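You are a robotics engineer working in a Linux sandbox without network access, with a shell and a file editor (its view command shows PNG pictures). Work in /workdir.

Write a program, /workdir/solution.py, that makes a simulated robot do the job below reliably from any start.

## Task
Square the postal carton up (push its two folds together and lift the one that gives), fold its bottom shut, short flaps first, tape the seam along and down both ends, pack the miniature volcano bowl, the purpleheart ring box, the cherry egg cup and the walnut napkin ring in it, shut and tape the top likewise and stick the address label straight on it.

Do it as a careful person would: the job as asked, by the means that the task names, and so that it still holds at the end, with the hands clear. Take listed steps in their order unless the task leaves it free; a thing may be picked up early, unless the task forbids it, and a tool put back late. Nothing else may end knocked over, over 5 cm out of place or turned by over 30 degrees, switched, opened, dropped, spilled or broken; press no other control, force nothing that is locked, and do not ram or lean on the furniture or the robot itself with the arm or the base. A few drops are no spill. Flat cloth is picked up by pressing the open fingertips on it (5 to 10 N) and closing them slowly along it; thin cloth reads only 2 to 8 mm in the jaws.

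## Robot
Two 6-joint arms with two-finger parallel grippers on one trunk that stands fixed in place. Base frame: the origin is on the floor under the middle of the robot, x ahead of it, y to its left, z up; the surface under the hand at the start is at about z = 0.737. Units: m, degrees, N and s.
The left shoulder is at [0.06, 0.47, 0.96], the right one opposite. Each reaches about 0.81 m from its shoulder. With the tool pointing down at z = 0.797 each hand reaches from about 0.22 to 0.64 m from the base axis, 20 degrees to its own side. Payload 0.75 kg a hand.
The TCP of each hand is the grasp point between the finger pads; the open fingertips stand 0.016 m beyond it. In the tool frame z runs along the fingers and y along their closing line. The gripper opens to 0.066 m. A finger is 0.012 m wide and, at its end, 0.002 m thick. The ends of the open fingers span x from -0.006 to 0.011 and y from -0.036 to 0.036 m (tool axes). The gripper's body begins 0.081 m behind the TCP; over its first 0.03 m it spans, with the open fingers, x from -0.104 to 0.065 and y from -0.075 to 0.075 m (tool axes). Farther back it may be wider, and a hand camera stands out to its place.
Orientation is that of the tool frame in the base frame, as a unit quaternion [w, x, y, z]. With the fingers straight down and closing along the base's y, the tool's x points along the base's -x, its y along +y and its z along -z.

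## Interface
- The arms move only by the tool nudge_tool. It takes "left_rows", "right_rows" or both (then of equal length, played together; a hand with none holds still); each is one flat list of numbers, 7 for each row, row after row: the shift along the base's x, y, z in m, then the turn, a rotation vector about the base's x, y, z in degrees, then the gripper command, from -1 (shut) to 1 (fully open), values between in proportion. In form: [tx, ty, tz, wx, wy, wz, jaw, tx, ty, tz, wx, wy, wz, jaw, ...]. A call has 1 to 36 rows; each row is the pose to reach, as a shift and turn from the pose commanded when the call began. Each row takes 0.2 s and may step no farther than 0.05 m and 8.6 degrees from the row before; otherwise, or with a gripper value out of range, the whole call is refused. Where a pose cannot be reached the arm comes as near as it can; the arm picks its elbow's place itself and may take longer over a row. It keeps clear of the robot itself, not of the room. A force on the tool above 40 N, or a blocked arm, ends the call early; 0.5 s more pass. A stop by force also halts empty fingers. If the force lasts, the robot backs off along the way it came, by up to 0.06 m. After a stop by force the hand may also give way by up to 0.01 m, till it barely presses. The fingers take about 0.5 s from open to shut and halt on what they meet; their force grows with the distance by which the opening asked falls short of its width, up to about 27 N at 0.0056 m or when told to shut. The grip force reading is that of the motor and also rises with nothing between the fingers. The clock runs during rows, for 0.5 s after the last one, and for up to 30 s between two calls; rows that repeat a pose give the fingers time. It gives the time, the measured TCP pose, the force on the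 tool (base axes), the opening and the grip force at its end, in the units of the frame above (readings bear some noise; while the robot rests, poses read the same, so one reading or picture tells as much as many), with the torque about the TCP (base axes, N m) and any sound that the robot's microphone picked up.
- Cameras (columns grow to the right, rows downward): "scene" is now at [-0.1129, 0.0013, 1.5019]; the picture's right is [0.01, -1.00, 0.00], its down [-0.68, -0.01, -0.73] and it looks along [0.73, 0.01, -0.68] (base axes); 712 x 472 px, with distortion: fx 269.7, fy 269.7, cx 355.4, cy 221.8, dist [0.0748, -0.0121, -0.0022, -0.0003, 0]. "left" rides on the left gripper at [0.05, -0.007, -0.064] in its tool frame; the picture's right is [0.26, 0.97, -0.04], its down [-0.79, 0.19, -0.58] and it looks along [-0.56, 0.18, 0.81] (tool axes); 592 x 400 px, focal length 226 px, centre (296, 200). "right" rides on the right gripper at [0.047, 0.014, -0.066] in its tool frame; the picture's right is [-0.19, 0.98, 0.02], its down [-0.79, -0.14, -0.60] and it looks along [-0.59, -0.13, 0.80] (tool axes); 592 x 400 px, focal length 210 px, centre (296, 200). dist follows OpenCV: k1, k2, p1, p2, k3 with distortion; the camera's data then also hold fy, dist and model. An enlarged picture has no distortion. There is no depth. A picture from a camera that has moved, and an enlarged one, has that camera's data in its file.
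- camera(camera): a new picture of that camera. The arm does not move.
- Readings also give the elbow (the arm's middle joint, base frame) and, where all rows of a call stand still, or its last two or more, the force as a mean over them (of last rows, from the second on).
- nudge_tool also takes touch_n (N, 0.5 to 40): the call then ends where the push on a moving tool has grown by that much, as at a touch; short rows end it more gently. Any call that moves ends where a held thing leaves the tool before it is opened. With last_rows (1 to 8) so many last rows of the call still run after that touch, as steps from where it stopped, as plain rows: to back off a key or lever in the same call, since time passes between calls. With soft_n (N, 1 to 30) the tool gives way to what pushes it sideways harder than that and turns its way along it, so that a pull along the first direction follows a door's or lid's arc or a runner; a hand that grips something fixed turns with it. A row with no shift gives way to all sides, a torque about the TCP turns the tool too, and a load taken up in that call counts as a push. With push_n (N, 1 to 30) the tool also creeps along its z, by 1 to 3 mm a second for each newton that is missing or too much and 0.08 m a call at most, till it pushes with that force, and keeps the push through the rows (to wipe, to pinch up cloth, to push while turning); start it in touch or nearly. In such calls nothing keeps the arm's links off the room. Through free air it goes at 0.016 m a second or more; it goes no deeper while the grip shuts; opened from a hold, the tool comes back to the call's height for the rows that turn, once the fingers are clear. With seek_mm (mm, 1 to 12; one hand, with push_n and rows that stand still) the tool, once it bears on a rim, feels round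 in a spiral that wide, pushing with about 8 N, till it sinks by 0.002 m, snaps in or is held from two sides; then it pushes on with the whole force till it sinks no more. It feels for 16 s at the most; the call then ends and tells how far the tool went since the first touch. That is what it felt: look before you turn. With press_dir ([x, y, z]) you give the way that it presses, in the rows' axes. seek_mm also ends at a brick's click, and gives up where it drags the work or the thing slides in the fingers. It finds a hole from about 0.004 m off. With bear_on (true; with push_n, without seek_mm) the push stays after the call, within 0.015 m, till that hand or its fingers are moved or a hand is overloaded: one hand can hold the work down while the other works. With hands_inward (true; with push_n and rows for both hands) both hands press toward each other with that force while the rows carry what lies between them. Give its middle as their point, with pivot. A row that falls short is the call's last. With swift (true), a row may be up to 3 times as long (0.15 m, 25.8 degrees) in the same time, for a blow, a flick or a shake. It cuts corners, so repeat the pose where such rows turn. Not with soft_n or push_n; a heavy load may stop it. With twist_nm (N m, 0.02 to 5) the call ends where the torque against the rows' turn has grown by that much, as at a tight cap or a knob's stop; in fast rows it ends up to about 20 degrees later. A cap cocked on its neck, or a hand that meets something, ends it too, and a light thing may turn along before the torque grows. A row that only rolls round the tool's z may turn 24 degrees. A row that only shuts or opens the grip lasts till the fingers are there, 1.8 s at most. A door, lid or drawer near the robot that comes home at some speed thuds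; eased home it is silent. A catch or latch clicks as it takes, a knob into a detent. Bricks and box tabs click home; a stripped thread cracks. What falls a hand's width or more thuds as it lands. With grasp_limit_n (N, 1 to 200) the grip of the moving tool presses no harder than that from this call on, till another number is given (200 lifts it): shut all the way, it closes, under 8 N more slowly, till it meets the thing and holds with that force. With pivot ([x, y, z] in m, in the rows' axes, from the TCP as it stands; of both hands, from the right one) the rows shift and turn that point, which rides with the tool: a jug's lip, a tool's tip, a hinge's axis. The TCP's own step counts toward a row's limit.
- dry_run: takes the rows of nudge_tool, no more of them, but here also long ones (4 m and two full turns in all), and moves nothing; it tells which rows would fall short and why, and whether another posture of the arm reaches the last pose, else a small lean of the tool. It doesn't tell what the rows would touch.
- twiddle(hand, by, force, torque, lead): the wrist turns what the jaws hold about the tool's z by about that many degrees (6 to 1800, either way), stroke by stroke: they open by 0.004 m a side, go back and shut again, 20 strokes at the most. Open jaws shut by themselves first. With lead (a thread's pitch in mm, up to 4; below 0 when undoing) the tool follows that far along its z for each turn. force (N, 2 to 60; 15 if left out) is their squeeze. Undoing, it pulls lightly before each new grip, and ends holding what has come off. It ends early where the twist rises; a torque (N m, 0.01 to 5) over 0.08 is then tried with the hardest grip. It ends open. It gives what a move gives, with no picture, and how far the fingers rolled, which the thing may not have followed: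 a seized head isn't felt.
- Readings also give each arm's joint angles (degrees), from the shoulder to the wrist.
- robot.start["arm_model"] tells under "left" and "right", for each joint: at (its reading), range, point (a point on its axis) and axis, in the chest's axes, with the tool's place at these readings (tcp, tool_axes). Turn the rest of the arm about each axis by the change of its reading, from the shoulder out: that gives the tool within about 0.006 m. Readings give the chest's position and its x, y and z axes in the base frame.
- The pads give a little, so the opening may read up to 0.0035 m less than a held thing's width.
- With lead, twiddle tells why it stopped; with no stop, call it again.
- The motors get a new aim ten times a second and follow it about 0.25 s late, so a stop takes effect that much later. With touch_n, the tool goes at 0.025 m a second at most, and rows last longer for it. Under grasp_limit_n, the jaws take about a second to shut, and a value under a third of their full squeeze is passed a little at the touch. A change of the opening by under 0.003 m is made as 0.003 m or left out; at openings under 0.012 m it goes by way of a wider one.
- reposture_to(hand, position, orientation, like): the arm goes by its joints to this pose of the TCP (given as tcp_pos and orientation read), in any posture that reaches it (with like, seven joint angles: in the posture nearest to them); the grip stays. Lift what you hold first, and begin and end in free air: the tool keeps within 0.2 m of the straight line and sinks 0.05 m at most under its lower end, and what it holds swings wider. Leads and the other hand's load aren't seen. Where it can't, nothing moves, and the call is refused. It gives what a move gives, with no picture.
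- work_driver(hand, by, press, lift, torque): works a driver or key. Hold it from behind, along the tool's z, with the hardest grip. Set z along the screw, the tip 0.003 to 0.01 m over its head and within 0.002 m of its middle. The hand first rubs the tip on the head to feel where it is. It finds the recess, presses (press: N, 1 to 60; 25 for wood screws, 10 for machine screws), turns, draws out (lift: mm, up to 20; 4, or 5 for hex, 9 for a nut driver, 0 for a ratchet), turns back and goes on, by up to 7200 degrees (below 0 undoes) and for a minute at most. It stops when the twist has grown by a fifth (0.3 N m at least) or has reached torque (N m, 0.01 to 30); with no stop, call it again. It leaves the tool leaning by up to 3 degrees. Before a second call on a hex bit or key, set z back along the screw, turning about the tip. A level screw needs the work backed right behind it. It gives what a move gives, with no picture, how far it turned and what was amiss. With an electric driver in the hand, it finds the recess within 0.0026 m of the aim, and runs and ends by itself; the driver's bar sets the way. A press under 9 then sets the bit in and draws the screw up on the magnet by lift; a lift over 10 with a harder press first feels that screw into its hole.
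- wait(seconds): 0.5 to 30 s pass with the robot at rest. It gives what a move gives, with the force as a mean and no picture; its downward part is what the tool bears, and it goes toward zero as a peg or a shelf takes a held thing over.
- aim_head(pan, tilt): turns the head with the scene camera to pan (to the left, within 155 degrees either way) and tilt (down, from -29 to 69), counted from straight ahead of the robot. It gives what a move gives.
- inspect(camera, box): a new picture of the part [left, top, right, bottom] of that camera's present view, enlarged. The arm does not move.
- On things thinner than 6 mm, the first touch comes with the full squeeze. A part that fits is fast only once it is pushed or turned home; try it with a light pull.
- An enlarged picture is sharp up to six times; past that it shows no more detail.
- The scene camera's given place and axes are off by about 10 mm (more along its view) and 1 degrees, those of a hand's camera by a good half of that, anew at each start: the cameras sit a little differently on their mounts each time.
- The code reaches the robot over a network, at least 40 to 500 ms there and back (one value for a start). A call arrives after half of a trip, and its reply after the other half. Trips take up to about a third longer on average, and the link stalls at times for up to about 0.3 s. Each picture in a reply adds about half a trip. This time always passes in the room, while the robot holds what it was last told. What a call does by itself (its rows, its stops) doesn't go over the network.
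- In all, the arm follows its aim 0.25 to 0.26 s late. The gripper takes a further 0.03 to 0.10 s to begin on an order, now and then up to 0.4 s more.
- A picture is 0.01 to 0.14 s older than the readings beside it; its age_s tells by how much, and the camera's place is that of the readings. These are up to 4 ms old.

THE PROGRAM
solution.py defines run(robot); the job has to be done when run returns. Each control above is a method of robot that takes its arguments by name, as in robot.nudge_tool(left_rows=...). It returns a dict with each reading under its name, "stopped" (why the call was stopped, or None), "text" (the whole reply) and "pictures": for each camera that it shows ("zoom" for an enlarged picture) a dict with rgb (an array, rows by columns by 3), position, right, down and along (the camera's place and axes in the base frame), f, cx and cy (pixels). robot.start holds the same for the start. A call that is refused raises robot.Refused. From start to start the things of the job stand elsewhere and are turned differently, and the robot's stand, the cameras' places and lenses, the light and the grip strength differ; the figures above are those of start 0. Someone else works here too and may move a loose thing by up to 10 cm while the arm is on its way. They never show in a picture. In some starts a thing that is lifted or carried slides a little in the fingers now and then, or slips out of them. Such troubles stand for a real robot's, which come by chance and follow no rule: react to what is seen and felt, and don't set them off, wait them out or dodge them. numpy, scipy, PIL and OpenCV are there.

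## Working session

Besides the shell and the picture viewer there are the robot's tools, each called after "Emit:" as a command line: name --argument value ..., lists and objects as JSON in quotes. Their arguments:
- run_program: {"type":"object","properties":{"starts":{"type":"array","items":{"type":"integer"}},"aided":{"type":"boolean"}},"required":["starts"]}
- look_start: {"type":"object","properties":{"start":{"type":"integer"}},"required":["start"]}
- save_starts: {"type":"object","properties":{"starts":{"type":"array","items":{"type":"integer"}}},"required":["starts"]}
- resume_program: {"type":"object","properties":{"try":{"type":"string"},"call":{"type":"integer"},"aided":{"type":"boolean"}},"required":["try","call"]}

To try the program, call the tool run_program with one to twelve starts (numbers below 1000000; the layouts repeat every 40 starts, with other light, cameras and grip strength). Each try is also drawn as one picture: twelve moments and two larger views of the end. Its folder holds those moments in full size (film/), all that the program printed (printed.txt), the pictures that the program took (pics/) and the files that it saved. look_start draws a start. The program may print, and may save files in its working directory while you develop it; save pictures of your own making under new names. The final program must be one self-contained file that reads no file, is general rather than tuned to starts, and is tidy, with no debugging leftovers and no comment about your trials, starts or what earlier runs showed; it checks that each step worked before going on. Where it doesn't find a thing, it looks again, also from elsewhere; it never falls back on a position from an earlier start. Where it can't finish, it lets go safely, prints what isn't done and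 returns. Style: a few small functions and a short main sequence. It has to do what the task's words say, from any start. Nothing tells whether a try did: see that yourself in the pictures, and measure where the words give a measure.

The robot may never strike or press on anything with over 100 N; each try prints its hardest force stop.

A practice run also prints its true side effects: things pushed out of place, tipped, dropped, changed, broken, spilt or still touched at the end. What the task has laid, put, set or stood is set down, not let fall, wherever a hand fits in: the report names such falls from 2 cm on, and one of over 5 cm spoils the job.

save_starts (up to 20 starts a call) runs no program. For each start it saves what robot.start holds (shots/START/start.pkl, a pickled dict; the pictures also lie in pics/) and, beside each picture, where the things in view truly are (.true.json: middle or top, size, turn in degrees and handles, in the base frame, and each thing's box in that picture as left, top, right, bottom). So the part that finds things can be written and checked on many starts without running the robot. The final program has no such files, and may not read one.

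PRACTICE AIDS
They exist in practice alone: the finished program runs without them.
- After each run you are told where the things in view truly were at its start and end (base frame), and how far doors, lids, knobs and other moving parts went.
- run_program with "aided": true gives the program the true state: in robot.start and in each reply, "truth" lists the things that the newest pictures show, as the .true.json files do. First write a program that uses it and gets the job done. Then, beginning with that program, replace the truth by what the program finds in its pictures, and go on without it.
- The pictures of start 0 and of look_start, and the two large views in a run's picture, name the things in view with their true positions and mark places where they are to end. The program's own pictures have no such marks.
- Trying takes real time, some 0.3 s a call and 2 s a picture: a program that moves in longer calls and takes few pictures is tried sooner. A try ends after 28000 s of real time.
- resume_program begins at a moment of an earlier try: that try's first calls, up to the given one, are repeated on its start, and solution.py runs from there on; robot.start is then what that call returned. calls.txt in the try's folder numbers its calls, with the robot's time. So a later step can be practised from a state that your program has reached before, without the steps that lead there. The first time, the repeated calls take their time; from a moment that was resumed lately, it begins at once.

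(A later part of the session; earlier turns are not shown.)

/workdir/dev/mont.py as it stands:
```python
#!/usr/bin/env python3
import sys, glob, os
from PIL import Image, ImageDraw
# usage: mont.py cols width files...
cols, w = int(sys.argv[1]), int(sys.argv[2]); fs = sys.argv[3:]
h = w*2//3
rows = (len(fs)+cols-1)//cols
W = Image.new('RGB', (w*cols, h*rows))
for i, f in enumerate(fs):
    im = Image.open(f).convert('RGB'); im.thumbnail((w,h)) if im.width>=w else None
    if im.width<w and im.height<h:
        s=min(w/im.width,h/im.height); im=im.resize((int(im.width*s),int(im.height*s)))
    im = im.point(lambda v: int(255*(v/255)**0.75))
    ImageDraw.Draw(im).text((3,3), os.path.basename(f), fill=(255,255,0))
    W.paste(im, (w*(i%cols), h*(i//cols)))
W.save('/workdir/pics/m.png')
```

```bash
cd /workdir; ls runs | tail -8; tail -45 runs/039_start18/solution.py; cat runs/039_start18/printed.txt | cut -c1-220 | tail -30
```

```text
056_start4
056_start7
057_start4
057_start7
059_start23
059_start4
060_start14
060_start23
    t = g.truth['postal carton']; u = dirv(t['yaw']); return V(*t['centre'][:2], g.T), u, np.cross(Z, u)
def flat_axes(toward, deg, cam):
    side = np.cross(Z, toward); return tool_axes(lean(toward, deg), side * np.sign(side @ cam))
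def gun_true(g, guess):
    from scipy.optimize import least_squares
    t = g.truth['tape gun']; c = V(*t['centre']); h = V(*t['handles'][0]) - c
    def res(w):
        R = Rot.from_rotvec(w).as_matrix() @ guess
        return np.r_[(R @ V(-.093, -.018, 0) - h) / .0006, (np.degrees(np.arccos(np.clip(R[2, 2], -1, 1))) - t['tilt']) / .4, (np.abs(R[2]) @ V(.307, .125, .058) - np.diff(t['foot_top_z'])) / .001, np.cross(R[:,1],g.right.R[:,1]) * 40]
    return c, Rot.from_rotvec(min((least_squares(res, g.right.R[:,1]*k + 1e-3) for k in (-.7,0,.7)),key=lambda r:r.cost).x).as_matrix() @ guess

STATE=b'\x80\x04\x95D\x1c\x00\x00\x00\x00\x00\x00}\x94(\x8c\x05truth\x94}\x94(\x8c\rpostal carton\x94}\x94(\x8c\x04name\x94\x8c\rpostal carton\x94\x8c\x06centre\x94]\x94(G?\xd3dZ\x1c\xac\x081G\xbf\xc2\x0cI\xba^5?G?\xeb\xd7\n=p\xa3\xd7e\x8c\x04size\x94]\x94(G?\xca\xe1G\xae\x14z\xe1G?\xb9\xdb"\xd0\xe5`BG?pbM\xd2\xf1\xa9\xfce\x8c\x03yaw\x94G\xc0P@\x00\x00\x00\x00\x00\x8c\x04tilt\x94KZ\x8c\nfoot_top_z\x94]\x94(G?\xea=p\xa3\xd7\n=G?\xedx\xd4\xfd\xf3\xb6Fe\x8c\x01n\x94K\x9bu\x8c\x16miniature volcano bowl\x94}\x94(h\x05\x8c\x16miniature volcano bowl\x94h\x07]\x94(G?\xdd\x0eV\x04\x18\x93uG?\xb5?|\xed\x91hsG?\xe8(\xf5\xc2\x8f\\)eh\t]\x94(G?\xad\xb2-\x0eV\x04\x19G?\xa6\x04\x18\x93t\xbcjG?\x96\x87+\x02\x0cI\xbaeh\x0bG@``\x00\x00\x00\x00\x00h\x0cK\x00h\r]\x94(G?\xe7\xce\xd9\x16\x87+\x02G?\xe8\x83\x12n\x97\x8dPeh\x0fK\x9bu\x8c\x06inside\x94}\x94(h\x05\x8c\x14postal carton inside\x94\x8c\x03top\x94]\x94(G?\xd7\xdf;dZ\x1c\xacG\xbf\xbb\xe7l\x8bC\x95\x81G?\xedG\xae\x14z\xe1Heh\t]\x94(G?\xc9X\x10bM\xd2\xf2G?\xc1\xa9\xfb\xe7l\x8bDeh\x0bG\xc0P@\x00\x00\x00\x00\x00h\x0fK\x9bu\x8c\x14purpleheart ring box\x94}\x94(h\x05\x8c\x14purpleheart ring box\x94h\x07]\x94(G?\xd9\xca\xc0\x83\x12n\x98G?\xc0A\x897K\xc6\xa8G?\xe8r\xb0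 \xc4\x9b\xa6eh\t]\x94(G?\xa6\x87+\x02\x0cI\xbaG?\xa6\x87+\x02\x0cI\xbaG?\xa4\xfd\xf3\xb6E\xa1\xcbeh\x0bG\xc0Y\xc0\x00\x00\x00\x00\x00h\x0cK\x00h\r]\x94(G?\xe7\xce\xd9\x16\x87+\x02G?\xe9\x1e\xb8Q\xeb\x85\x1feh\x0fK\x9bu\x8c\x0echerry egg cup\x94}\x94(h\x05\x8c\x0echerry egg cup\x94h\x07]\x94(G?\xd2^5?|\xed\x91G?\xb4\xbcj~\xf9\xdb#G?\xe8j~\xf9\xdb"\xd1eh\t]\x94(G?\xa6\x04\x18\x93t\xbcjG?\xa5\x81\x06$\xdd/\x1bG?\xa3t\xbcj~\xf9\xdbeh\x0bG@^\x00\x00\x00\x00\x00\x00h\x0cK\x00h\r]\x94(G?\xe7\xce\xd9\x16\x87+\x02G?\xe9\x06$\xdd/\x1a\xa0eh\x0fK\x9bu\x8c\x12walnut napkin ring\x94}\x94(h\x05\x8c\x12walnut napkin ring\x94h\x07]\x94(G?\xdc\xdd/\x1a\x9f\xbewG?\xcb\x02\x0cI\xba^5G?\xe8Z\x1c\xac\x081\'eh\t]\x94(G?\xa8\x93t\xbcj~\xfaG?\xa8\x93t\xbcj~\xfaG?\xa1hr\xb0 \xc4\x9ceh\x0bG\xc00\x00\x00\x00\x00\x00\x00h\x0cK\x00h\r]\x94(G?\xe7\xce\xd9\x16\x87+\x02G?\xe8\xe5`A\x897Leh\x0fK\x9bu\x8c\raddress label\x94}\x94(h\x05\x8c\raddress label\x94h\x07]\x94(G?\xe2\x97\x8dO\xdf;dG?\xc4z\xe1G\xae\x14{G?\xea5?|\xed\x91heh\t]\x94(G?\xb3t\xbcj~\xf9\xdbG?\xbd/\x1a\x9f\xbev\xc9G\x00\x00\x00\x00\x00\x00\x00\x00eh\x0bG\xc0Z\x80\x00\x00\x00\x00\x00h\x0cK\x00h\r]\x94(G?\xea-\x0eV\x04\x18\x93G?\xea=p\xa3\xd7\n=eh\x0fK\x9bu\x8c\x10back bottom flap\x94}\x94(h\x05\x8c\x1epostal carton back bottom flap\x94h\x07]\x94(G?\xda=p\xa3\xd7\n=G\xbf\xb8\xd4\xfd\xf3\xb6E\xa2G?\xedx\xd4\xfd\xf3\xb6Fe\x8c\x07handles\x94]\x94]\x94(G?\xd9hr\xb0 \xc4\x9cG\xbf\xc2\x0cI\xba^5?G?\xedx\xd4\xfd\xf3\xb6Fea\x8c\x05moves\x94\x8c\x05turns\x94\x8c\x04axis\x94]\x94(G?\xda\xe1G\xae\x14z\xe1G\xbf\xed\x1e\xb8Q\xeb\x85\x1fG\x00\x00\x00\x00\x00\x00\x00\x00e\x8c\x05pivot\x94]\x94(G?\xdcz\xe1G\xae\x14{G\xbf\xb4\xbcj~\xf9\xdb#G?\xedx\xd4\xfd\xf3\xb6Fe\x8c\x03now\x94G@V\x99\x99\x99\x99\x99\x9a\x8c\tshut_open\x94]\x94(G@V\x80\x00\x00\x00\x00\x00G\x00\x00\x00\x00\x00\x00\x00\x00eh\x0fK\x9bu\x8c\tback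 wall\x94}\x94(h\x05\x8c\x17postal carton back wall\x94h\x07]\x94(G?\xdcz\xe1G\xae\x14{G\xbf\xb4\xbcj~\xf9\xdb#G?\xeb\xd7\n=p\xa3\xd7eh;\x8c\x05turns\x94h=]\x94(G\x00\x00\x00\x00\x00\x00\x00\x00G\x00\x00\x00\x00\x00\x00\x00\x00G?\xf0\x00\x00\x00\x00\x00\x00eh?]\x94(G?\xdf+\x02\x0cI\xba^G\xbf\xc6\xc8\xb49X\x10bG?\xeb\xd7\n=p\xa3\xd7ehAG@W\x00\x00\x00\x00\x00\x00hB]\x94(G@V\x80\x00\x00\x00\x00\x00G\x00\x00\x00\x00\x00\x00\x00\x00eh\x0fK\x9bu\x8c\x11front bottom flap\x94}\x94(h\x05\x8c\x1fpostal carton front bottom flap\x94h\x07]\x94(G?\xd5\xa1\xca\xc0\x83\x12oG\xbf\xc0\x00\x00\x00\x00\x00\x00G?\xedx\xd4\xfd\xf3\xb6Feh8]\x94]\x94(G?\xd6v\xc8\xb49X\x10G\xbf\xb4\xfd\xf3\xb6E\xa1\xcbG?\xedx\xd4\xfd\xf3\xb6Feah;\x8c\x05turns\x94h=]\x94(G\xbf\xda\xe1G\xae\x14z\xe1G?\xed\x1e\xb8Q\xeb\x85\x1fG\x00\x00\x00\x00\x00\x00\x00\x00eh?]\x94(G?\xd3dZ\x1c\xac\x081G\xbf\xc2\x0cI\xba^5?G?\xedx\xd4\xfd\xf3\xb6FehAG@V\x99\x99\x99\x99\x99\x9ahB]\x94(G@V\x80\x00\x00\x00\x00\x00G\x00\x00\x00\x00\x00\x00\x00\x00eh\x0fK\x9bu\x8c\x10left bottom flap\x94}\x94(h\x05\x8c\x1epostal carton left bottom flap\x94h\x07]\x94(G?\xd6\x04\x18\x93t\xbcjG\xbf\xa9\x16\x87+\x02\x0cJG?\xedG\xae\x14z\xe1Heh8]\x94]\x94(G?\xd81&\xe9x\xd4\xfeG\xbf\xb1&\xe9x\xd4\xfd\xf4G?\xed7K\xc6\xa7\xef\x9eeah;\x8c\x05turns\x94h=]\x94(G?\xedp\xa3\xd7\n=qG?\xd8Q\xeb\x85\x1e\xb8RG\x00\x00\x00\x00\x00\x00\x00\x00eh?]\x94(G?\xd5\x1e\xb8Q\xeb\x85\x1fG\xbf\x8c\xac\x081&\xe9yG?\xedX\x10bM\xd2\xf2ehAG@WY\x99\x99\x99\x99\x9ahB]\x94(G@V\x80\x00\x00\x00\x00\x00G\x00\x00\x00\x00\x00\x00\x00\x00eh\x0fK\x9bu\x8c\tleft wall\x94}\x94(h\x05\x8c\x17postal carton left wall\x94h\x07]\x94(G?\xd5\x1e\xb8Q\xeb\x85\x1fG\xbf\x8c\xac\x081&\xe9yG?\xeb\xd7\n=p\xa3\xd7eh;\x8c\x05turns\x94h=]\x94(G\x00\x00\x00\x00\x00\x00\x00\x00G\x00\x00\x00\x00\x00\x00\x00\x00G?\xf0\x00\x00\x00\x00\x00\x00eh?]\x94(G?\xd9\x99\x99\x99\x99\x99\x9aG?\x8a\x9f\xbev\xc8\xb49G?\xeb\xd7\n=p\xa3\xd7ehAG@V\x00\x00\x00\x00\x00\x00hB]\x94(G@V\x80\x00\x00\x00\x00\x00G\x00\x00\x00\x00\x00\x00\x00\x00eh\x0fK\x9bu\x8c\tjaw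 screw\x94}\x94(\x8c\x04name\x94\x8c\tjaw screw\x94\x8c\x06centre\x94]\x94(G?\xda~\xf9\xdb"\xd0\xe5G?\xd3dZ\x1c\xac\x081G?\xe8\xe5`A\x897Le\x8c\x04size\x94]\x94(G?\x84z\xe1G\xae\x14{G?\x84z\xe1G\xae\x14{G?\x92n\x97\x8dO\xdf;e\x8c\x03yaw\x94G\xc0e \x00\x00\x00\x00\x00\x8c\x04tilt\x94K\x00\x8c\nfoot_top_z\x94]\x94(G?\xe8\x9b\xa5\xe3S\xf7\xcfG?\xe9/\x1a\x9f\xbev\xc9eh\x0fK\x01u\x8c\rback top flap\x94}\x94(\x8c\x04name\x94\x8c\x1bpostal carton back top flap\x94\x8c\x06centre\x94]\x94(G?\xdc\x8bC\x95\x81\x06%G\xbf\xb4\xbcj~\xf9\xdb#G?\xe9\x06$\xdd/\x1a\xa0e\x8c\x07handles\x94]\x94]\x94(G?\xdc\x8bC\x95\x81\x06%G\xbf\xb4\xfd\xf3\xb6E\xa1\xcbG?\xe8\x10bM\xd2\xf1\xaaea\x8c\x05moves\x94\x8c\x05turns\x94\x8c\x04axis\x94]\x94(G\xbf\xdc(\xf5\xc2\x8f\\)G?\xec\xcc\xcc\xcc\xcc\xcc\xcdG\x00\x00\x00\x00\x00\x00\x00\x00e\x8c\x05pivot\x94]\x94(G?\xdc\x9b\xa5\xe3S\xf7\xcfG\xbf\xb4\xbcj~\xf9\xdb#G?\xea=p\xa3\xd7\n=e\x8c\x03now\x94G?\xf8\x00\x00\x00\x00\x00\x00\x8c\tshut_open\x94]\x94(G@V\x80\x00\x00\x00\x00\x00G\x00\x00\x00\x00\x00\x00\x00\x00eh\x0fKxu\x8c\x0efront top flap\x94}\x94(h\x05\x8c\x1cpostal carton front top flap\x94h\x07]\x94(G?\xd3t\xbcj~\xf9\xdbG\xbf\xc2\x0cI\xba^5?G?\xe9\x06$\xdd/\x1a\xa0eh8]\x94]\x94(G?\xd3t\xbcj~\xf9\xdbG\xbf\xc1\xeb\x85\x1e\xb8Q\xecG?\xe8\x10bM\xd2\xf1\xaaeah;\x8c\x05turns\x94h=]\x94(G?\xda\xe1G\xae\x14z\xe1G\xbf\xed\x1e\xb8Q\xeb\x85\x1fG\x00\x00\x00\x00\x00\x00\x00\x00eh?]\x94(G?\xd3dZ\x1c\xac\x081G\xbf\xc2\x0cI\xba^5?G?\xea=p\xa3\xd7\n=ehAG?\xe3333333hB]\x94(G@V\x80\x00\x00\x00\x00\x00G\x00\x00\x00\x00\x00\x00\x00\x00eh\x0fK\x9bu\x8c\rleft top flap\x94}\x94(\x8c\x04name\x94\x8c\x1bpostal carton left top flap\x94\x8c\x06centre\x94]\x94(G?\xd5\x1e\xb8Q\xeb\x85\x1fG\xbf\x8c\xac\x081&\xe9yG?\xe9\x1e\xb8Q\xeb\x85\x1fe\x8c\x07handles\x94]\x94]\x94(G?\xd5\x1e\xb8Q\xeb\x85\x1fG\xbf\x8c\xac\x081&\xe9yG?\xe81&\xe9x\xd4\xfeea\x8c\x05moves\x94\x8c\x05turns\x94\x8c\x04axis\x94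]\x94(G\xbf\xedp\xa3\xd7\n=qG\xbf\xd8Q\xeb\x85\x1e\xb8RG\x00\x00\x00\x00\x00\x00\x00\x00e\x8c\x05pivot\x94]\x94(G?\xd5\x1e\xb8Q\xeb\x85\x1fG\xbf\x8c\xac\x081&\xe9yG?\xea^5?|\xed\x91e\x8c\x03now\x94G\x00\x00\x00\x00\x00\x00\x00\x00\x8c\tshut_open\x94]\x94(G@V\x80\x00\x00\x00\x00\x00G\x00\x00\x00\x00\x00\x00\x00\x00eh\x0fK\x9au\x8c\x0clabel feeder\x94}\x94(\x8c\x04name\x94\x8c\x0clabel feeder\x94\x8c\x06centre\x94]\x94(G?\xe3dZ\x1c\xac\x081G?\xc3\x95\x81\x06$\xdd/G?\xe8\xfd\xf3\xb6E\xa1\xcbe\x8c\x04size\x94]\x94(G?\xbe\xb8Q\xeb\x85\x1e\xb8G?\xbe5?|\xed\x91hG?\xb3333333e\x8c\x03yaw\x94G\xc0Z\x80\x00\x00\x00\x00\x00\x8c\x04tilt\x94K\x00\x8c\nfoot_top_z\x94]\x94(G?\xe7\xce\xd9\x16\x87+\x02G?\xea5?|\xed\x91heh\x0fK\x06u\x8c\x11right bottom flap\x94}\x94(h\x05\x8c\x1fpostal carton right bottom flap\x94h\x07]\x94(G?\xd9\xdb"\xd0\xe5`BG\xbf\xc6$\xdd/\x1a\x9f\xbeG?\xedO\xdf;dZ\x1deh8]\x94]\x94(G?\xd7\xae\x14z\xe1G\xaeG\xbf\xc3\xd7\n=p\xa3\xd7G?\xedG\xae\x14z\xe1Heah;\x8c\x05turns\x94h=]\x94(G\xbf\xedp\xa3\xd7\n=qG\xbf\xd8Q\xeb\x85\x1e\xb8RG\x00\x00\x00\x00\x00\x00\x00\x00eh?]\x94(G?\xda\xc0\x83\x12n\x97\x8dG\xbf\xca\x9f\xbev\xc8\xb49G?\xedX\x10bM\xd2\xf2ehAG@V\xe6fffffhB]\x94(G@V\x80\x00\x00\x00\x00\x00G\x00\x00\x00\x00\x00\x00\x00\x00eh\x0fK\x9bu\x8c\nright wall\x94}\x94(h\x05\x8c\x18postal carton right wall\x94h\x07]\x94(G?\xda\xd0\xe5`A\x897G\xbf\xca\x9f\xbev\xc8\xb49G?\xeb\xd7\n=p\xa3\xd7eh;\x8c\x05turns\x94h=]\x94(G\x00\x00\x00\x00\x00\x00\x00\x00G\x00\x00\x00\x00\x00\x00\x00\x00G?\xf0\x00\x00\x00\x00\x00\x00eh?]\x94(G?\xd6V\x04\x18\x93t\xbcG\xbf\xce5?|\xed\x91hG?\xeb\xd7\n=p\xa3\xd7ehAG@V\x00\x00\x00\x00\x00\x00hB]\x94(G@V\x80\x00\x00\x00\x00\x00G\x00\x00\x00\x00\x00\x00\x00\x00eh\x0fK\x9bu\x8c\x0eright top flap\x94}\x94(\x8c\x04name\x94\x8c\x1cpostal carton right top flap\x94\x8c\x06centre\x94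]\x94(G?\xdb\xa5\xe3S\xf7\xce\xd9G\xbf\xca^5?|\xed\x91G?\xe9\x1e\xb8Q\xeb\x85\x1fe\x8c\x07handles\x94]\x94]\x94(G?\xdb\xa5\xe3S\xf7\xce\xd9G\xbf\xca^5?|\xed\x91G?\xe81&\xe9x\xd4\xfeea\x8c\x05moves\x94\x8c\x05turns\x94\x8c\x04axis\x94]\x94(G?\xec\xcc\xcc\xcc\xcc\xcc\xcdG?\xdc(\xf5\xc2\x8f\\)G\x00\x00\x00\x00\x00\x00\x00\x00e\x8c\x05pivot\x94]\x94(G?\xdb\xa5\xe3S\xf7\xce\xd9G\xbf\xca^5?|\xed\x91G?\xea^5?|\xed\x91e\x8c\x03now\x94G\x80\x00\x00\x00\x00\x00\x00\x00\x8c\tshut_open\x94]\x94(G@V\x80\x00\x00\x00\x00\x00G\x00\x00\x00\x00\x00\x00\x00\x00eh\x0fKnu\x8c\x08tape gun\x94}\x94(h\x05\x8c\x0cred tape gun\x94h\x07]\x94(G?\xd7\xdf;dZ\x1c\xacG\xbf\xba\x9f\xbev\xc8\xb49G?\xf17K\xc6\xa7\xef\x9eeh\t]\x94(G?\xd3\xa5\xe3S\xf7\xce\xd9G?\xc0\x00\x00\x00\x00\x00\x00G?\xad\xb2-\x0eV\x04\x19eh\x0bG\xc0Y\x00\x00\x00\x00\x00\x00h\x0cKZh\r]\x94(G?\xed\x81\x06$\xdd/\x1bG?\xf3\xae\x14z\xe1G\xaeeh8]\x94]\x94(G?\xd7\\(\xf5\xc2\x8f\\G\xbf\xb6\x87+\x02\x0cI\xbaG?\xf2\xb8Q\xeb\x85\x1e\xb8eah\x0fK\x9buuh\x0fK\x9b\x8c\x04left\x94\x8c\x03Arm\x94Q)\x81\x94}\x94(\x8c\x04side\x94\x8c\x04left\x94\x8c\x03way\x94\x8c\x16numpy._core.multiarray\x94\x8c\x0c_reconstruct\x94\x93\x94\x8c\x05numpy\x94\x8c\x07ndarray\x94\x93\x94K\x00\x85\x94C\x01b\x94\x87\x94R\x94(K\x01K\x07\x85\x94h\xe4\x8c\x05dtype\x94\x93\x94\x8c\x02f8\x94\x89\x88\x87\x94R\x94(K\x03\x8c\x01<\x94NNNJ\xff\xff\xff\xffJ\xff\xff\xff\xffK\x00t\x94b\x89C8\x00\x00\x00\x00\x00\x00\xf0?\x00\x00\x00\x00\x00\x00\xf0?\x00\x00\x00\x00\x00\x00\x00\x00\x00\x00\x00\x00\x00\x00\xf0?\x00\x00\x00\x00\x00\x00\xf0\xbf\x00\x00\x00\x00\x00\x00\xf0\xbf\x00\x00\x00\x00\x00\x00\xf0?\x94t\x94b\x8c\x04trim\x94h\xe3h\xe6K\x00\x85\x94h\xe8\x87\x94R\x94(K\x01K\x02K\x07\x86\x94h\xf0\x89Cp\x00\x9bD\x81\xccN\xb9\xbf\xe06\x1fK[\x86\xc0?\x00\x00\x00\x00\x00\x00\x00\x00\x00\xc8.\x8c|+\xaa\xbfH\xecv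)\xc7\x98\xc4\xbf\x80@\x8fR\x12\xdc\xb2?\x80\xa6\xc6\x12\x02\x94\x84?\x00\xfc\xa0\xbe\xe6\xd6\x93?\x00\xa3X\xb5\x04\xad\x96\xbf\x00\x00\x00\x00\x00\x00\x00\x00\x00\x0e\x02\xbdQ\xe9\xc8?`G\x152M\x10\xaa\xbf\x80\xfe\xba-\x071\xb5\xbf\x80\xb3\x8d\xbc\x97\xd9\x89?\x94t\x94b\x8c\x01p\x94h\xe3h\xe6K\x00\x85\x94h\xe8\x87\x94R\x94(K\x01K\x03\x85\x94h\xed\x8c\x02f8\x94\x89\x88\x87\x94R\x94(K\x03h\xf1NNNJ\xff\xff\xff\xffJ\xff\xff\xff\xffK\x00t\x94b\x89C\x18o\x81\x04\xc5\x8f1\xd3?\x99*\x18\x95\xd4\t\xb8\xbf\x81\x95C\x8bl\xe7\xed?\x94t\x94b\x8c\x01R\x94h\xe3h\xe6K\x00\x85\x94h\xe8\x87\x94R\x94(K\x01K\x03K\x03\x86\x94j\x03\x01\x00\x00\x89CH/\xd8r\x85\x1bq\xe4\xbfn\xb1#\x9cp\xc8\xda?\xf7o\xa3 \xbd\xa8\xe4?\xa2$\x16\x07cd\xd3?#\xe6q>\x9e\x0f\xed?@4\n\x8d\xb8|\xd2\xbf\xb7\xc8bHI\xa1\xe6\xbf\xf0\xe8\xcf\xda{\xb6\x86?\xa7e\xdc\x13=\x9f\xe6\xbf\x94t\x94b\x8c\x03tip\x94h\xe3h\xe6K\x00\x85\x94h\xe8\x87\x94R\x94(K\x01K\x03\x85\x94j\x03\x01\x00\x00\x89C\x18{C \x1e\xcd\xda\xd3?E\x11N{\xb98\xb9\xbf\xd2fy\xa1\xc3\x8a\xed?\x94t\x94b\x8c\x05force\x94h\xe3h\xe6K\x00\x85\x94h\xe8\x87\x94R\x94(K\x01K\x03\x85\x94j\x03\x01\x00\x00\x89C\x18\x9a\x99\x99\x99\x99\x99\xd9\xbf\x9a\x99\x99\x99\x99\x99\xd9?ffffff%@\x94t\x94b\x8c\x03gap\x94G\x00\x00\x00\x00\x00\x00\x00\x00\x8c\x01q\x94h\xe3h\xe6K\x00\x85\x94h\xe8\x87\x94R\x94(K\x01K\x07\x85\x94j\x03\x01\x00\x00\x89C8ffffffS@\x9a\x99\x99\x99\x99\xd9B@\x00\x00\x00\x00\x00\x00\x00\x00333333Q@33333\xb3F\xc0ffffffJ@33333\x93R@\x94t\x94b\x8c\x04goal\x94\x8c\x04Pose\x94Q(h\xe3h\xe6K\x00\x85\x94h\xe8\x87\x94R\x94(K\x01K\x03\x85\x94h\xed\x8c\x02f8\x94\x89\x88\x87\x94R\x94(K\x03h\xf1NNNJ\xff\xff\xff\xffJ\xff\xff\xff\xffK\x00t\x94b\x89C\x18\xa7W+\xa1*\t\xd3?=\x84g\xa8\xceV\xb8\xbfv\x96\x99*H\xf6\xed?\x94t\x94bh\xe3h\xe6K\x00\x85\x94h\xe8\x87\x94R\x94(K\x01K\x03K\x03\x86\x94j\x03\x01\x00\x00\x89CH\x8f\x99K>\xe5\x81\xe4\xbfU\x987w-\x0c\xdb?\x8c\x99K>\xe5\x81\xe4?&\'\r\x08"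 \xd3?h\xd7-0y\x00\xed?#\'\r\x08" \xd3\xbf\xce;\x7ff\x9e\xa0\xe6\xbf\xfc\x11\xee\x8f"nl\xbc\xd1;\x7ff\x9e\xa0\xe6\xbf\x94t\x94bG\xbf\xf0\x00\x00\x00\x00\x00\x00h\xe3h\xe6K\x00\x85\x94h\xe8\x87\x94R\x94(K\x01K\x03\x85\x94j,\x01\x00\x00\x89C\x18\x00\x00\x00\x00\x00\x00\x00\x00\x00\x00\x00\x00\x00\x00\x00\x00\x00\x00\x00\x00\x00\x00 \xc0\x94t\x94bt\x94\x81\x94\x8c\x04sent\x94j%\x01\x00\x00Q(h\xe3h\xe6K\x00\x85\x94h\xe8\x87\x94R\x94(K\x01K\x03\x85\x94h\xed\x8c\x02f8\x94\x89\x88\x87\x94R\x94(K\x03h\xf1NNNJ\xff\xff\xff\xffJ\xff\xff\xff\xffK\x00t\x94b\x89C\x18\xbd\x9f\x13\xa8~\xda\xd2?C\x1d\x11o`\xc8\xb7\xbfqH\xb96@\x83\xed?\x94t\x94bh\xe3h\xe6K\x00\x85\x94h\xe8\x87\x94R\x94(K\x01K\x03K\x03\x86\x94j\x03\x01\x00\x00\x89CHO[r\xffg\xd5\xe4\xbf\xbb`\xcb\xedN\xdd\xda?\x8f\x85,z\xaa<\xe4?\xbf\xeavm\xce\xe3\xd3?v\xe1\xff&\xa2\n\xed?>I\x1b\x1a\x83\x13\xd2\xbf<\xc9\xe8v\xeb(\xe6\xbf\xff\'\xf0\xb1\xf1\xea\x89?\xd0N,\x06\xfc\x14\xe7\xbf\x94t\x94bG\xbf\xf0\x00\x00\x00\x00\x00\x00h\xe3h\xe6K\x00\x85\x94h\xe8\x87\x94R\x94(K\x01K\x03\x85\x94jE\x01\x00\x00\x89C\x18\x00\x00\x00\x00\x00\x00\x00\x00\x00\x00\x00\x00\x00\x00\x00\x00\x00\x00\x00\x00\x00\x00\x00\x00\x94t\x94bt\x94\x81\x94ub\x8c\x05right\x94h\xdbQ)\x81\x94}\x94(h\xde\x8c\x05right\x94h\xe0h\xe3h\xe6K\x00\x85\x94h\xe8\x87\x94R\x94(K\x01K\x07\x85\x94h\xf0\x89C8\x00\x00\x00\x00\x00\x00\xf0?\x00\x00\x00\x00\x00\x00\xf0?\x00\x00\x00\x00\x00\x00\x00\x00\x00\x00\x00\x00\x00\x00\xf0\xbf\x00\x00\x00\x00\x00\x00\xf0\xbf\x00\x00\x00\x00\x00\x00\xf0?\x00\x00\x00\x00\x00\x00\xf0?\x94t\x94bh\xf5h\xe3h\xe6K\x00\x85\x94h\xe8\x87\x94R\x94(K\x01K\x02K\x07\x86\x94h\xf0\x89Cp4\xc4\x0c\tHn\xb2?Z"7\x0f\x90\xee\xd5?\x00\x00\x00\x00\x00\x00\x00\x00\xa8\xd1a\xd1V\x8d\xe1?\x10d\xe2\xd0\xda\xa1\x97?\x00~\x18\x06L\xc0\xad?\xea\xcf\x00?\x8aI\xcd?\xdc\xe5\xe8]U\xb5\xc4?\x1a\x94h8\x15\x05\xd3\xbf\x00\x00\x00\x00\x00\x00\x00\x00@\xf0G\x8a\xd7\x8b\xb0\xbf\xb4\'0\x8a\xc9\x89\xc8\xbf\xc0HWsyq\xd7\xbf\x02\xa56\x8a\xcd\xc7\xcc\xbf\x94t\x94bh\xfch\xe3h\xe6K\x00\x85\x94h\xe8\x87\x94R\x94(K\x01K\x03\x85\x94j\x03\x01\x00\x00\x89C\x18\xa3#\xb9\xfc\x87\xf4\xd7?Y\x868\xd6\xc5m\xb4\xbf[\xb1\xbf\xec\x9e<\xf2?\x94t\x94bj\x07\x01\x00\x00h\xe3h\xe6K\x00\x85\x94h\xe8\x87\x94R\x94(K\x01K\x03K\x03\x86\x94j\x03\x01\x00\x00\x89CH\xa6m\xd8V\x8fq\xe5\xbf4\xbb\xc35w\x99\xda\xbfMDT\xa2\xfe\xad\xe3?vd\xb0\xbb\x00S\xd3\xbf\xa6\x04\xd5V\xcd\x1a\xed?\xde\xde\x95\xedAH\xd2?\t\xb9\xf93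\xc3\xb2\xe5\xbf`\xb7\\>X|w?\x8c\xae!!\xe7\x84\xe7\xbf\x94t\x94bj\x0e\x01\x00\x00h\xe3h\xe6K\x00\x85\x94h\xe8\x87\x94R\x94(K\x01K\x03\x85\x94j\x03\x01\x00\x00\x89C\x18\xb0JO=\xbf\x95\xd8?W\xd8U\x7f<B\xb3\xbfX\xc0\xa2\x1dt\x0c\xf2?\x94t\x94bj\x15\x01\x00\x00h\xe3h\xe6K\x00\x85\x94h\xe8\x87\x94R\x94(K\x01K\x03\x85\x94j\x03\x01\x00\x00\x89C\x18ffffff\xfe\xbf\x9a\x99\x99\x99\x99\x99\x17\xc0\x00\x00\x00\x00\x00\x00\x04\xc0\x94t\x94bj\x1c\x01\x00\x00G?\x968\x86YJ\xf4\xf1j\x1d\x01\x00\x00h\xe3h\xe6K\x00\x85\x94h\xe8\x87\x94R\x94(K\x01K\x07\x85\x94j\x03\x01\x00\x00\x89C8\xcd\xcc\xcc\xcc\xcc\x0cN@\xcd\xcc\xcc\xcc\xcc\xcc\x14@\x00\x00\x00\x00\x00\x00\x00\x00\x00\x00\x00\x00\x00\xa0S@\xcd\xcc\xcc\xcc\xccL:\xc0\xcd\xcc\xcc\xcc\xcc\x0cO@\x00\x00\x00\x00\x00\x80D@\x94t\x94bj$\x01\x00\x00j%\x01\x00\x00Q(h\xe3h\xe6K\x00\x85\x94h\xe8\x87\x94R\x94(K\x01K\x03\x85\x94h\xed\x8c\x02f8\x94\x89\x88\x87\x94R\x94(K\x03h\xf1NNNJ\xff\xff\xff\xffJ\xff\xff\xff\xffK\x00t\x94b\x89C\x18w\x8d\xec7~\xfd\xd7?\xfaY~\xa9!\xb4\xb4\xbf\x11\xca\x04/\xf96\xf2?\x94t\x94bh\xe3h\xe6K\x00\x85\x94h\xe8\x87\x94R\x94(K\x01K\x03K\x03\x86\x94j\x03\x01\x00\x00\x89CH\x16j\x0c\x911\x89\xe5\xbf\xd0\xb1V4\xafh\xda\xbf\x87.5U\x9a\xa4\xe3?\xf2\xb5\x90\x04\xac\x81\xd3\xbfG\xfe}\x1b\x0c&\xed?\xf7x\x02\x16l\xcd\xd1?\xe1%\x83\xfd\xcf\x90\xe5\xbf\xcb\xab\x1cQ\x02\xd3\x1c?\x06\xcf6\xfc:\xa4\xe7\xbf\x94t\x94bG\xbf\xf0\x00\x00\x00\x00\x00\x00h\xe3h\xe6K\x00\x85\x94h\xe8\x87\x94R\x94(K\x01K\x03\x85\x94j\x8b\x01\x00\x00\x89C\x18U\xb4)X=J\xda\xbfx\xea\xa4\xa9\xec,\xed?\xa0\x99\x99\x99\x99\x99\xd9?\x94t\x94bt\x94\x81\x94j>\x01\x00\x00j%\x01\x00\x00Q(h\xe3h\xe6K\x00\x85\x94h\xe8\x87\x94R\x94(K\x01K\x03\x85\x94jE\x01\x00\x00\x89C\x18\xe6\xd9\\V\x95\xd3\xd7?\xa2\xd9\x81\x13xk\xb3\xbf\xc7"*\xc0\xf4c\xf2?\x94t\x94bh\xe3h\xe6K\x00\x85\x94h\xe8\x87\x94R\x94(K\x01K\x03K\x03\x86\x94j\x03\x01\x00\x00\x89CHi\x9c\xae\xa81$\xe5\xbf\x1d[|r\x12\xa4\xda\xbf\xd9\xe5\x02\xb5|\xfd\xe3?.\'\x9c\x99\xc4\x9b\xd2\xbf\xff\xfc\xbb\x92s\x17\xed?\x99\xb1\xe2\xfe\x1b\x17\xd3?z\x8cFt\x89%\xe6\xbf\'h\x03\x8b\xa6\x9b\x8f?\x85C8\x91\xc9\x17\xe7\xbf\x94t\x94bG\xbf\xf0\x00\x00\x00\x00\x00\x00h\xe3h\xe6K\x00\x85\x94h\xe8\x87\x94R\x94(K\x01K\x03\x85\x94jE\x01\x00\x00\x89C\x18\x00\x00\x00\x00\x00\x00\x00\x00\x00\x00\x00\x00\x00\x00\x00\x00\x00\x00\x00\x00\x00\x00\x00\x00\x94t\x94bt\x94\x81\x94ub\x8c\x01T\x94G?\xe7\xce\xd9\x16\x87+\x02\x8c\x01m\x94h\xe3h\xe6K\x00\x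85\x94h\xe8\x87\x94R\x94(K\x01K\x03\x85\x94j\x8b\x01\x00\x00\x89C\x18T\xe3\xa5\x9b\xc4 \xd8?\xcc\xcc\xcc\xcc\xcc\xcc\xbc\xbf\xf0\xa7\xc6K7\x89\xed?\x94t\x94b\x8c\x01d\x94h\xe3h\xe6K\x00\x85\x94h\xe8\x87\x94R\x94(K\x01K\x03\x85\x94j\x8b\x01\x00\x00\x89C\x18U\xb4)X=J\xda\xbfx\xea\xa4\xa9\xec,\xed?\x00\x00\x00\x00\x00\x00\x00\x80\x94t\x94b\x8c\x01G\x94h\xe3h\xe6K\x00\x85\x94h\xe8\x87\x94R\x94(K\x01K\x03K\x03\x86\x94h\xed\x8c\x02f8\x94\x89\x88\x87\x94R\x94(K\x03h\xf1NNNJ\xff\xff\xff\xffJ\xff\xff\xff\xffK\x00t\x94b\x89CH\xe6%\x83\xfd\xcf\x90\xe5?\x07\xa6\x10\x12\xa3wW?\xbbM/\x178\xa4\xe7?\xcf\xa9\x1cQ\x02\xd3\x1c\xbfX_\xb0\xa0\xfb\xff\xef\xbf\x99|\xfe\x9b*\xb4`?\n\xcf6\xfc:\xa4\xe7?91\x90\xe9_\xd8W\xbf\xf9\xdd\x9f\xb6\xcc\x90\xe5\xbf\x94t\x94b\x8c\x01o\x94h\xe3h\xe6K\x00\x85\x94h\xe8\x87\x94R\x94(K\x01K\x03\x85\x94j\xc7\x01\x00\x00\x89C\x18\x94\x1bf\x11\xc5\x95\xc2?\x8f\xe8\xc3\xe0\xeb\x01\x9f?\x05E\x00\xc4\x81J\xc2?\x94t\x94bu.'
def both(g,pairs,**k): return g.move(*map(list,zip(*pairs)),**k)
def hinge(g,name,end='bottom'):
    t=g.truth[f'{name} {end} flap']; m=V(*g.truth['inside']['top']); p=V(*t['pivot']); n=unit(np.cross(Z,t['axis'])); n*=np.sign(n@(m-p)); return p,n
def onflap(h,a,r,t=.004):
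    p,n=h; a=np.radians(a); return p+r*(np.cos(a)*Z+np.sin(a)*n)+t*(np.sin(a)*Z-np.cos(a)*n)
up=lambda P,d: P._replace(p=P.p+d)
S0=V(.42,-.13,.88)
ROLLER=V(.141,-.05,0)
def gun_axes(d,phi):
    x=-Z*np.cos(np.radians(phi))+d*np.sin(np.radians(phi)); z=np.cross(Z,d)
    return np.column_stack([x,np.cross(z,x),z])
def measure(g,update=True):
    a=g.right
    if g.truth.get('tape gun',dict(n=0))['n']!=g.n: zoom(g,a.p,.12)
    if g.truth.get('tape gun',dict(n=0))['n']!=g.n: print('no gun'); return
    c,G=gun_true(g,a.R@g.G); o=a.R.T@(c+G@ROLLER-a.p); Gt=a.R.T@G
    if update: g.G=Gt; g.o=o
    B=np.column_stack([g.d,np.cross(Z,g.d),Z]); x=B.T@G[:,0]; z=B.T@G[:,2]
    print('  roller(box)',fmt(B.T@(c+G@ROLLER-g.m)*1000),'phi',fmt([np.degrees(np.arctan2(x[0],-x[2]))]),'skew,roll',fmt(np.degrees(z[[0,2]])),'in tool',fmt(o*1000),fmt(rotvec(Gt@np.diag([1,-1,-1.]))))
def gun(g,s,h,phi,Fs=0,Fz=0,l=0):
    R=gun_axes(g.d,phi)@g.G.T; return Pose(g.m+s*g.d+h*Z+l*np.cross(Z,g.d)-R@g.o,R,None,Fs*g.d+(Fz+4.4)*Z)
def run(robot):
    g = Rig(robot); T=g.T; g.verbose=False
    def look(s=.11): snap(g,g.m+s*g.d,.08,('postal',)); measure(g,False); g.say(g.right)
    n=np.cross(Z,g.d); L=g.left
    g.move(Pose(L.goal.p+.03*Z),step=.01)
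    R=tool_axes(lean(-dirv(160),60),Z*-1); P=g.m+.062*n-.05*g.d
    g.move(tip_at(P+.03*Z,R,SHUT),free=True); g.move(tip_at(P+.004*Z,R,SHUT,-8*Z),step=.008); g.say(L)
    g.move(right=[gun(g,.10,.012,0,0,-4)],step=.005); look()
    for s,h,F,Fz in ((.112,.010,-1,-2),(.118,.004,-1.5,-1),(.121,-.004,-2,0),(.121,-.012,-2,0),(.121,-.02,-2,0)):
        g.move(right=[gun(g,s,h,0,F,Fz)],step=.004); look()
    g.move(right=[gun(g,.16,-.02,0)],step=.006); look()
    g.move(right=[gun(g,.16,.1,0)],step=.01); look()
```

```bash
cd /workdir; d=runs/060_start23; tail -22 $d/log.txt | cut -c1-220; dev/mont.py 2 600 $d/pics/060_zoom.png $d/pics/063_zoom.png $d/pics/069_zoom.png $d/pics/073_zoom.png
```

```text
  T 31 lw:90 postal carton [0.378, -0.129, 0.752] yaw -92.0 tilt 3
      ['2 -1 -0 F 5 -2 -2', '4 4 8 F -1 -4 20']
  T 33 lw:88 postal carton [0.378, -0.129, 0.748] yaw -92.0 tilt 0
      ['1 0 -0 F 3 -3 -2', '-5 -0 -11 F -4 -7 1']
  T 36 lw:134 postal carton [0.377, -0.095, 0.748] yaw -92.0 tilt 0
  T 39 lw:91 postal carton [0.379, -0.092, 0.748] yaw -90.0 tilt 0
   off 5 48 -0 0 0 1 91.0
stand 15 -20 1.0
      ['-0 2 2 F 0 1 -3', '1 1 -3 F -1 6 -3']
  T 44 lw:91 postal carton [0.379, -0.092, 0.748] yaw -90.0 tilt 0
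      ['-0 2 2 F 0 0 -3', '2 1 3 F -2 -0 1']
  T 46 lw:91 postal carton [0.379, -0.092, 0.748] yaw -90.0 tilt 0
      ['-0 2 2 F 0 1 -3', '2 -3 -2 F 0 1 2']
  T 48 lw:77 postal carton [0.457, -0.068, 0.873] yaw 160.0 tilt 86
  T 51 lw:77 postal carton [0.459, -0.063, 0.873] yaw 160.0 tilt 90
   off 17 -3 2 0 0 -0 76.8
      ['5 2 -1 F 1 -2 4', '-2 4 -2 F -0 2 6']
  T 55 bbf:-7 fbf:-1 lbf:92 ltf:-0 postal carton [0.453, -0.057, 0.873] yaw 155.0 tilt 90 rbf:91 rtf:0
      ['0 -3 19 F 0 -0 6', '2 2 2 F 1 2 5']
  T 58 bbf:-6 fbf:-2 lbf:145 ltf:-0 postal carton [0.449, -0.061, 0.873] yaw 156.0 tilt 90 rbf:122 rtf:0
0.0281 0.0265
  T 60 bbf:-6 fbf:-2 lbf:85 ltf:-0 lw:89 postal carton [0.452, -0.06, 0.873] yaw 155.0 tilt 90 rbf:74 rtf:0
```

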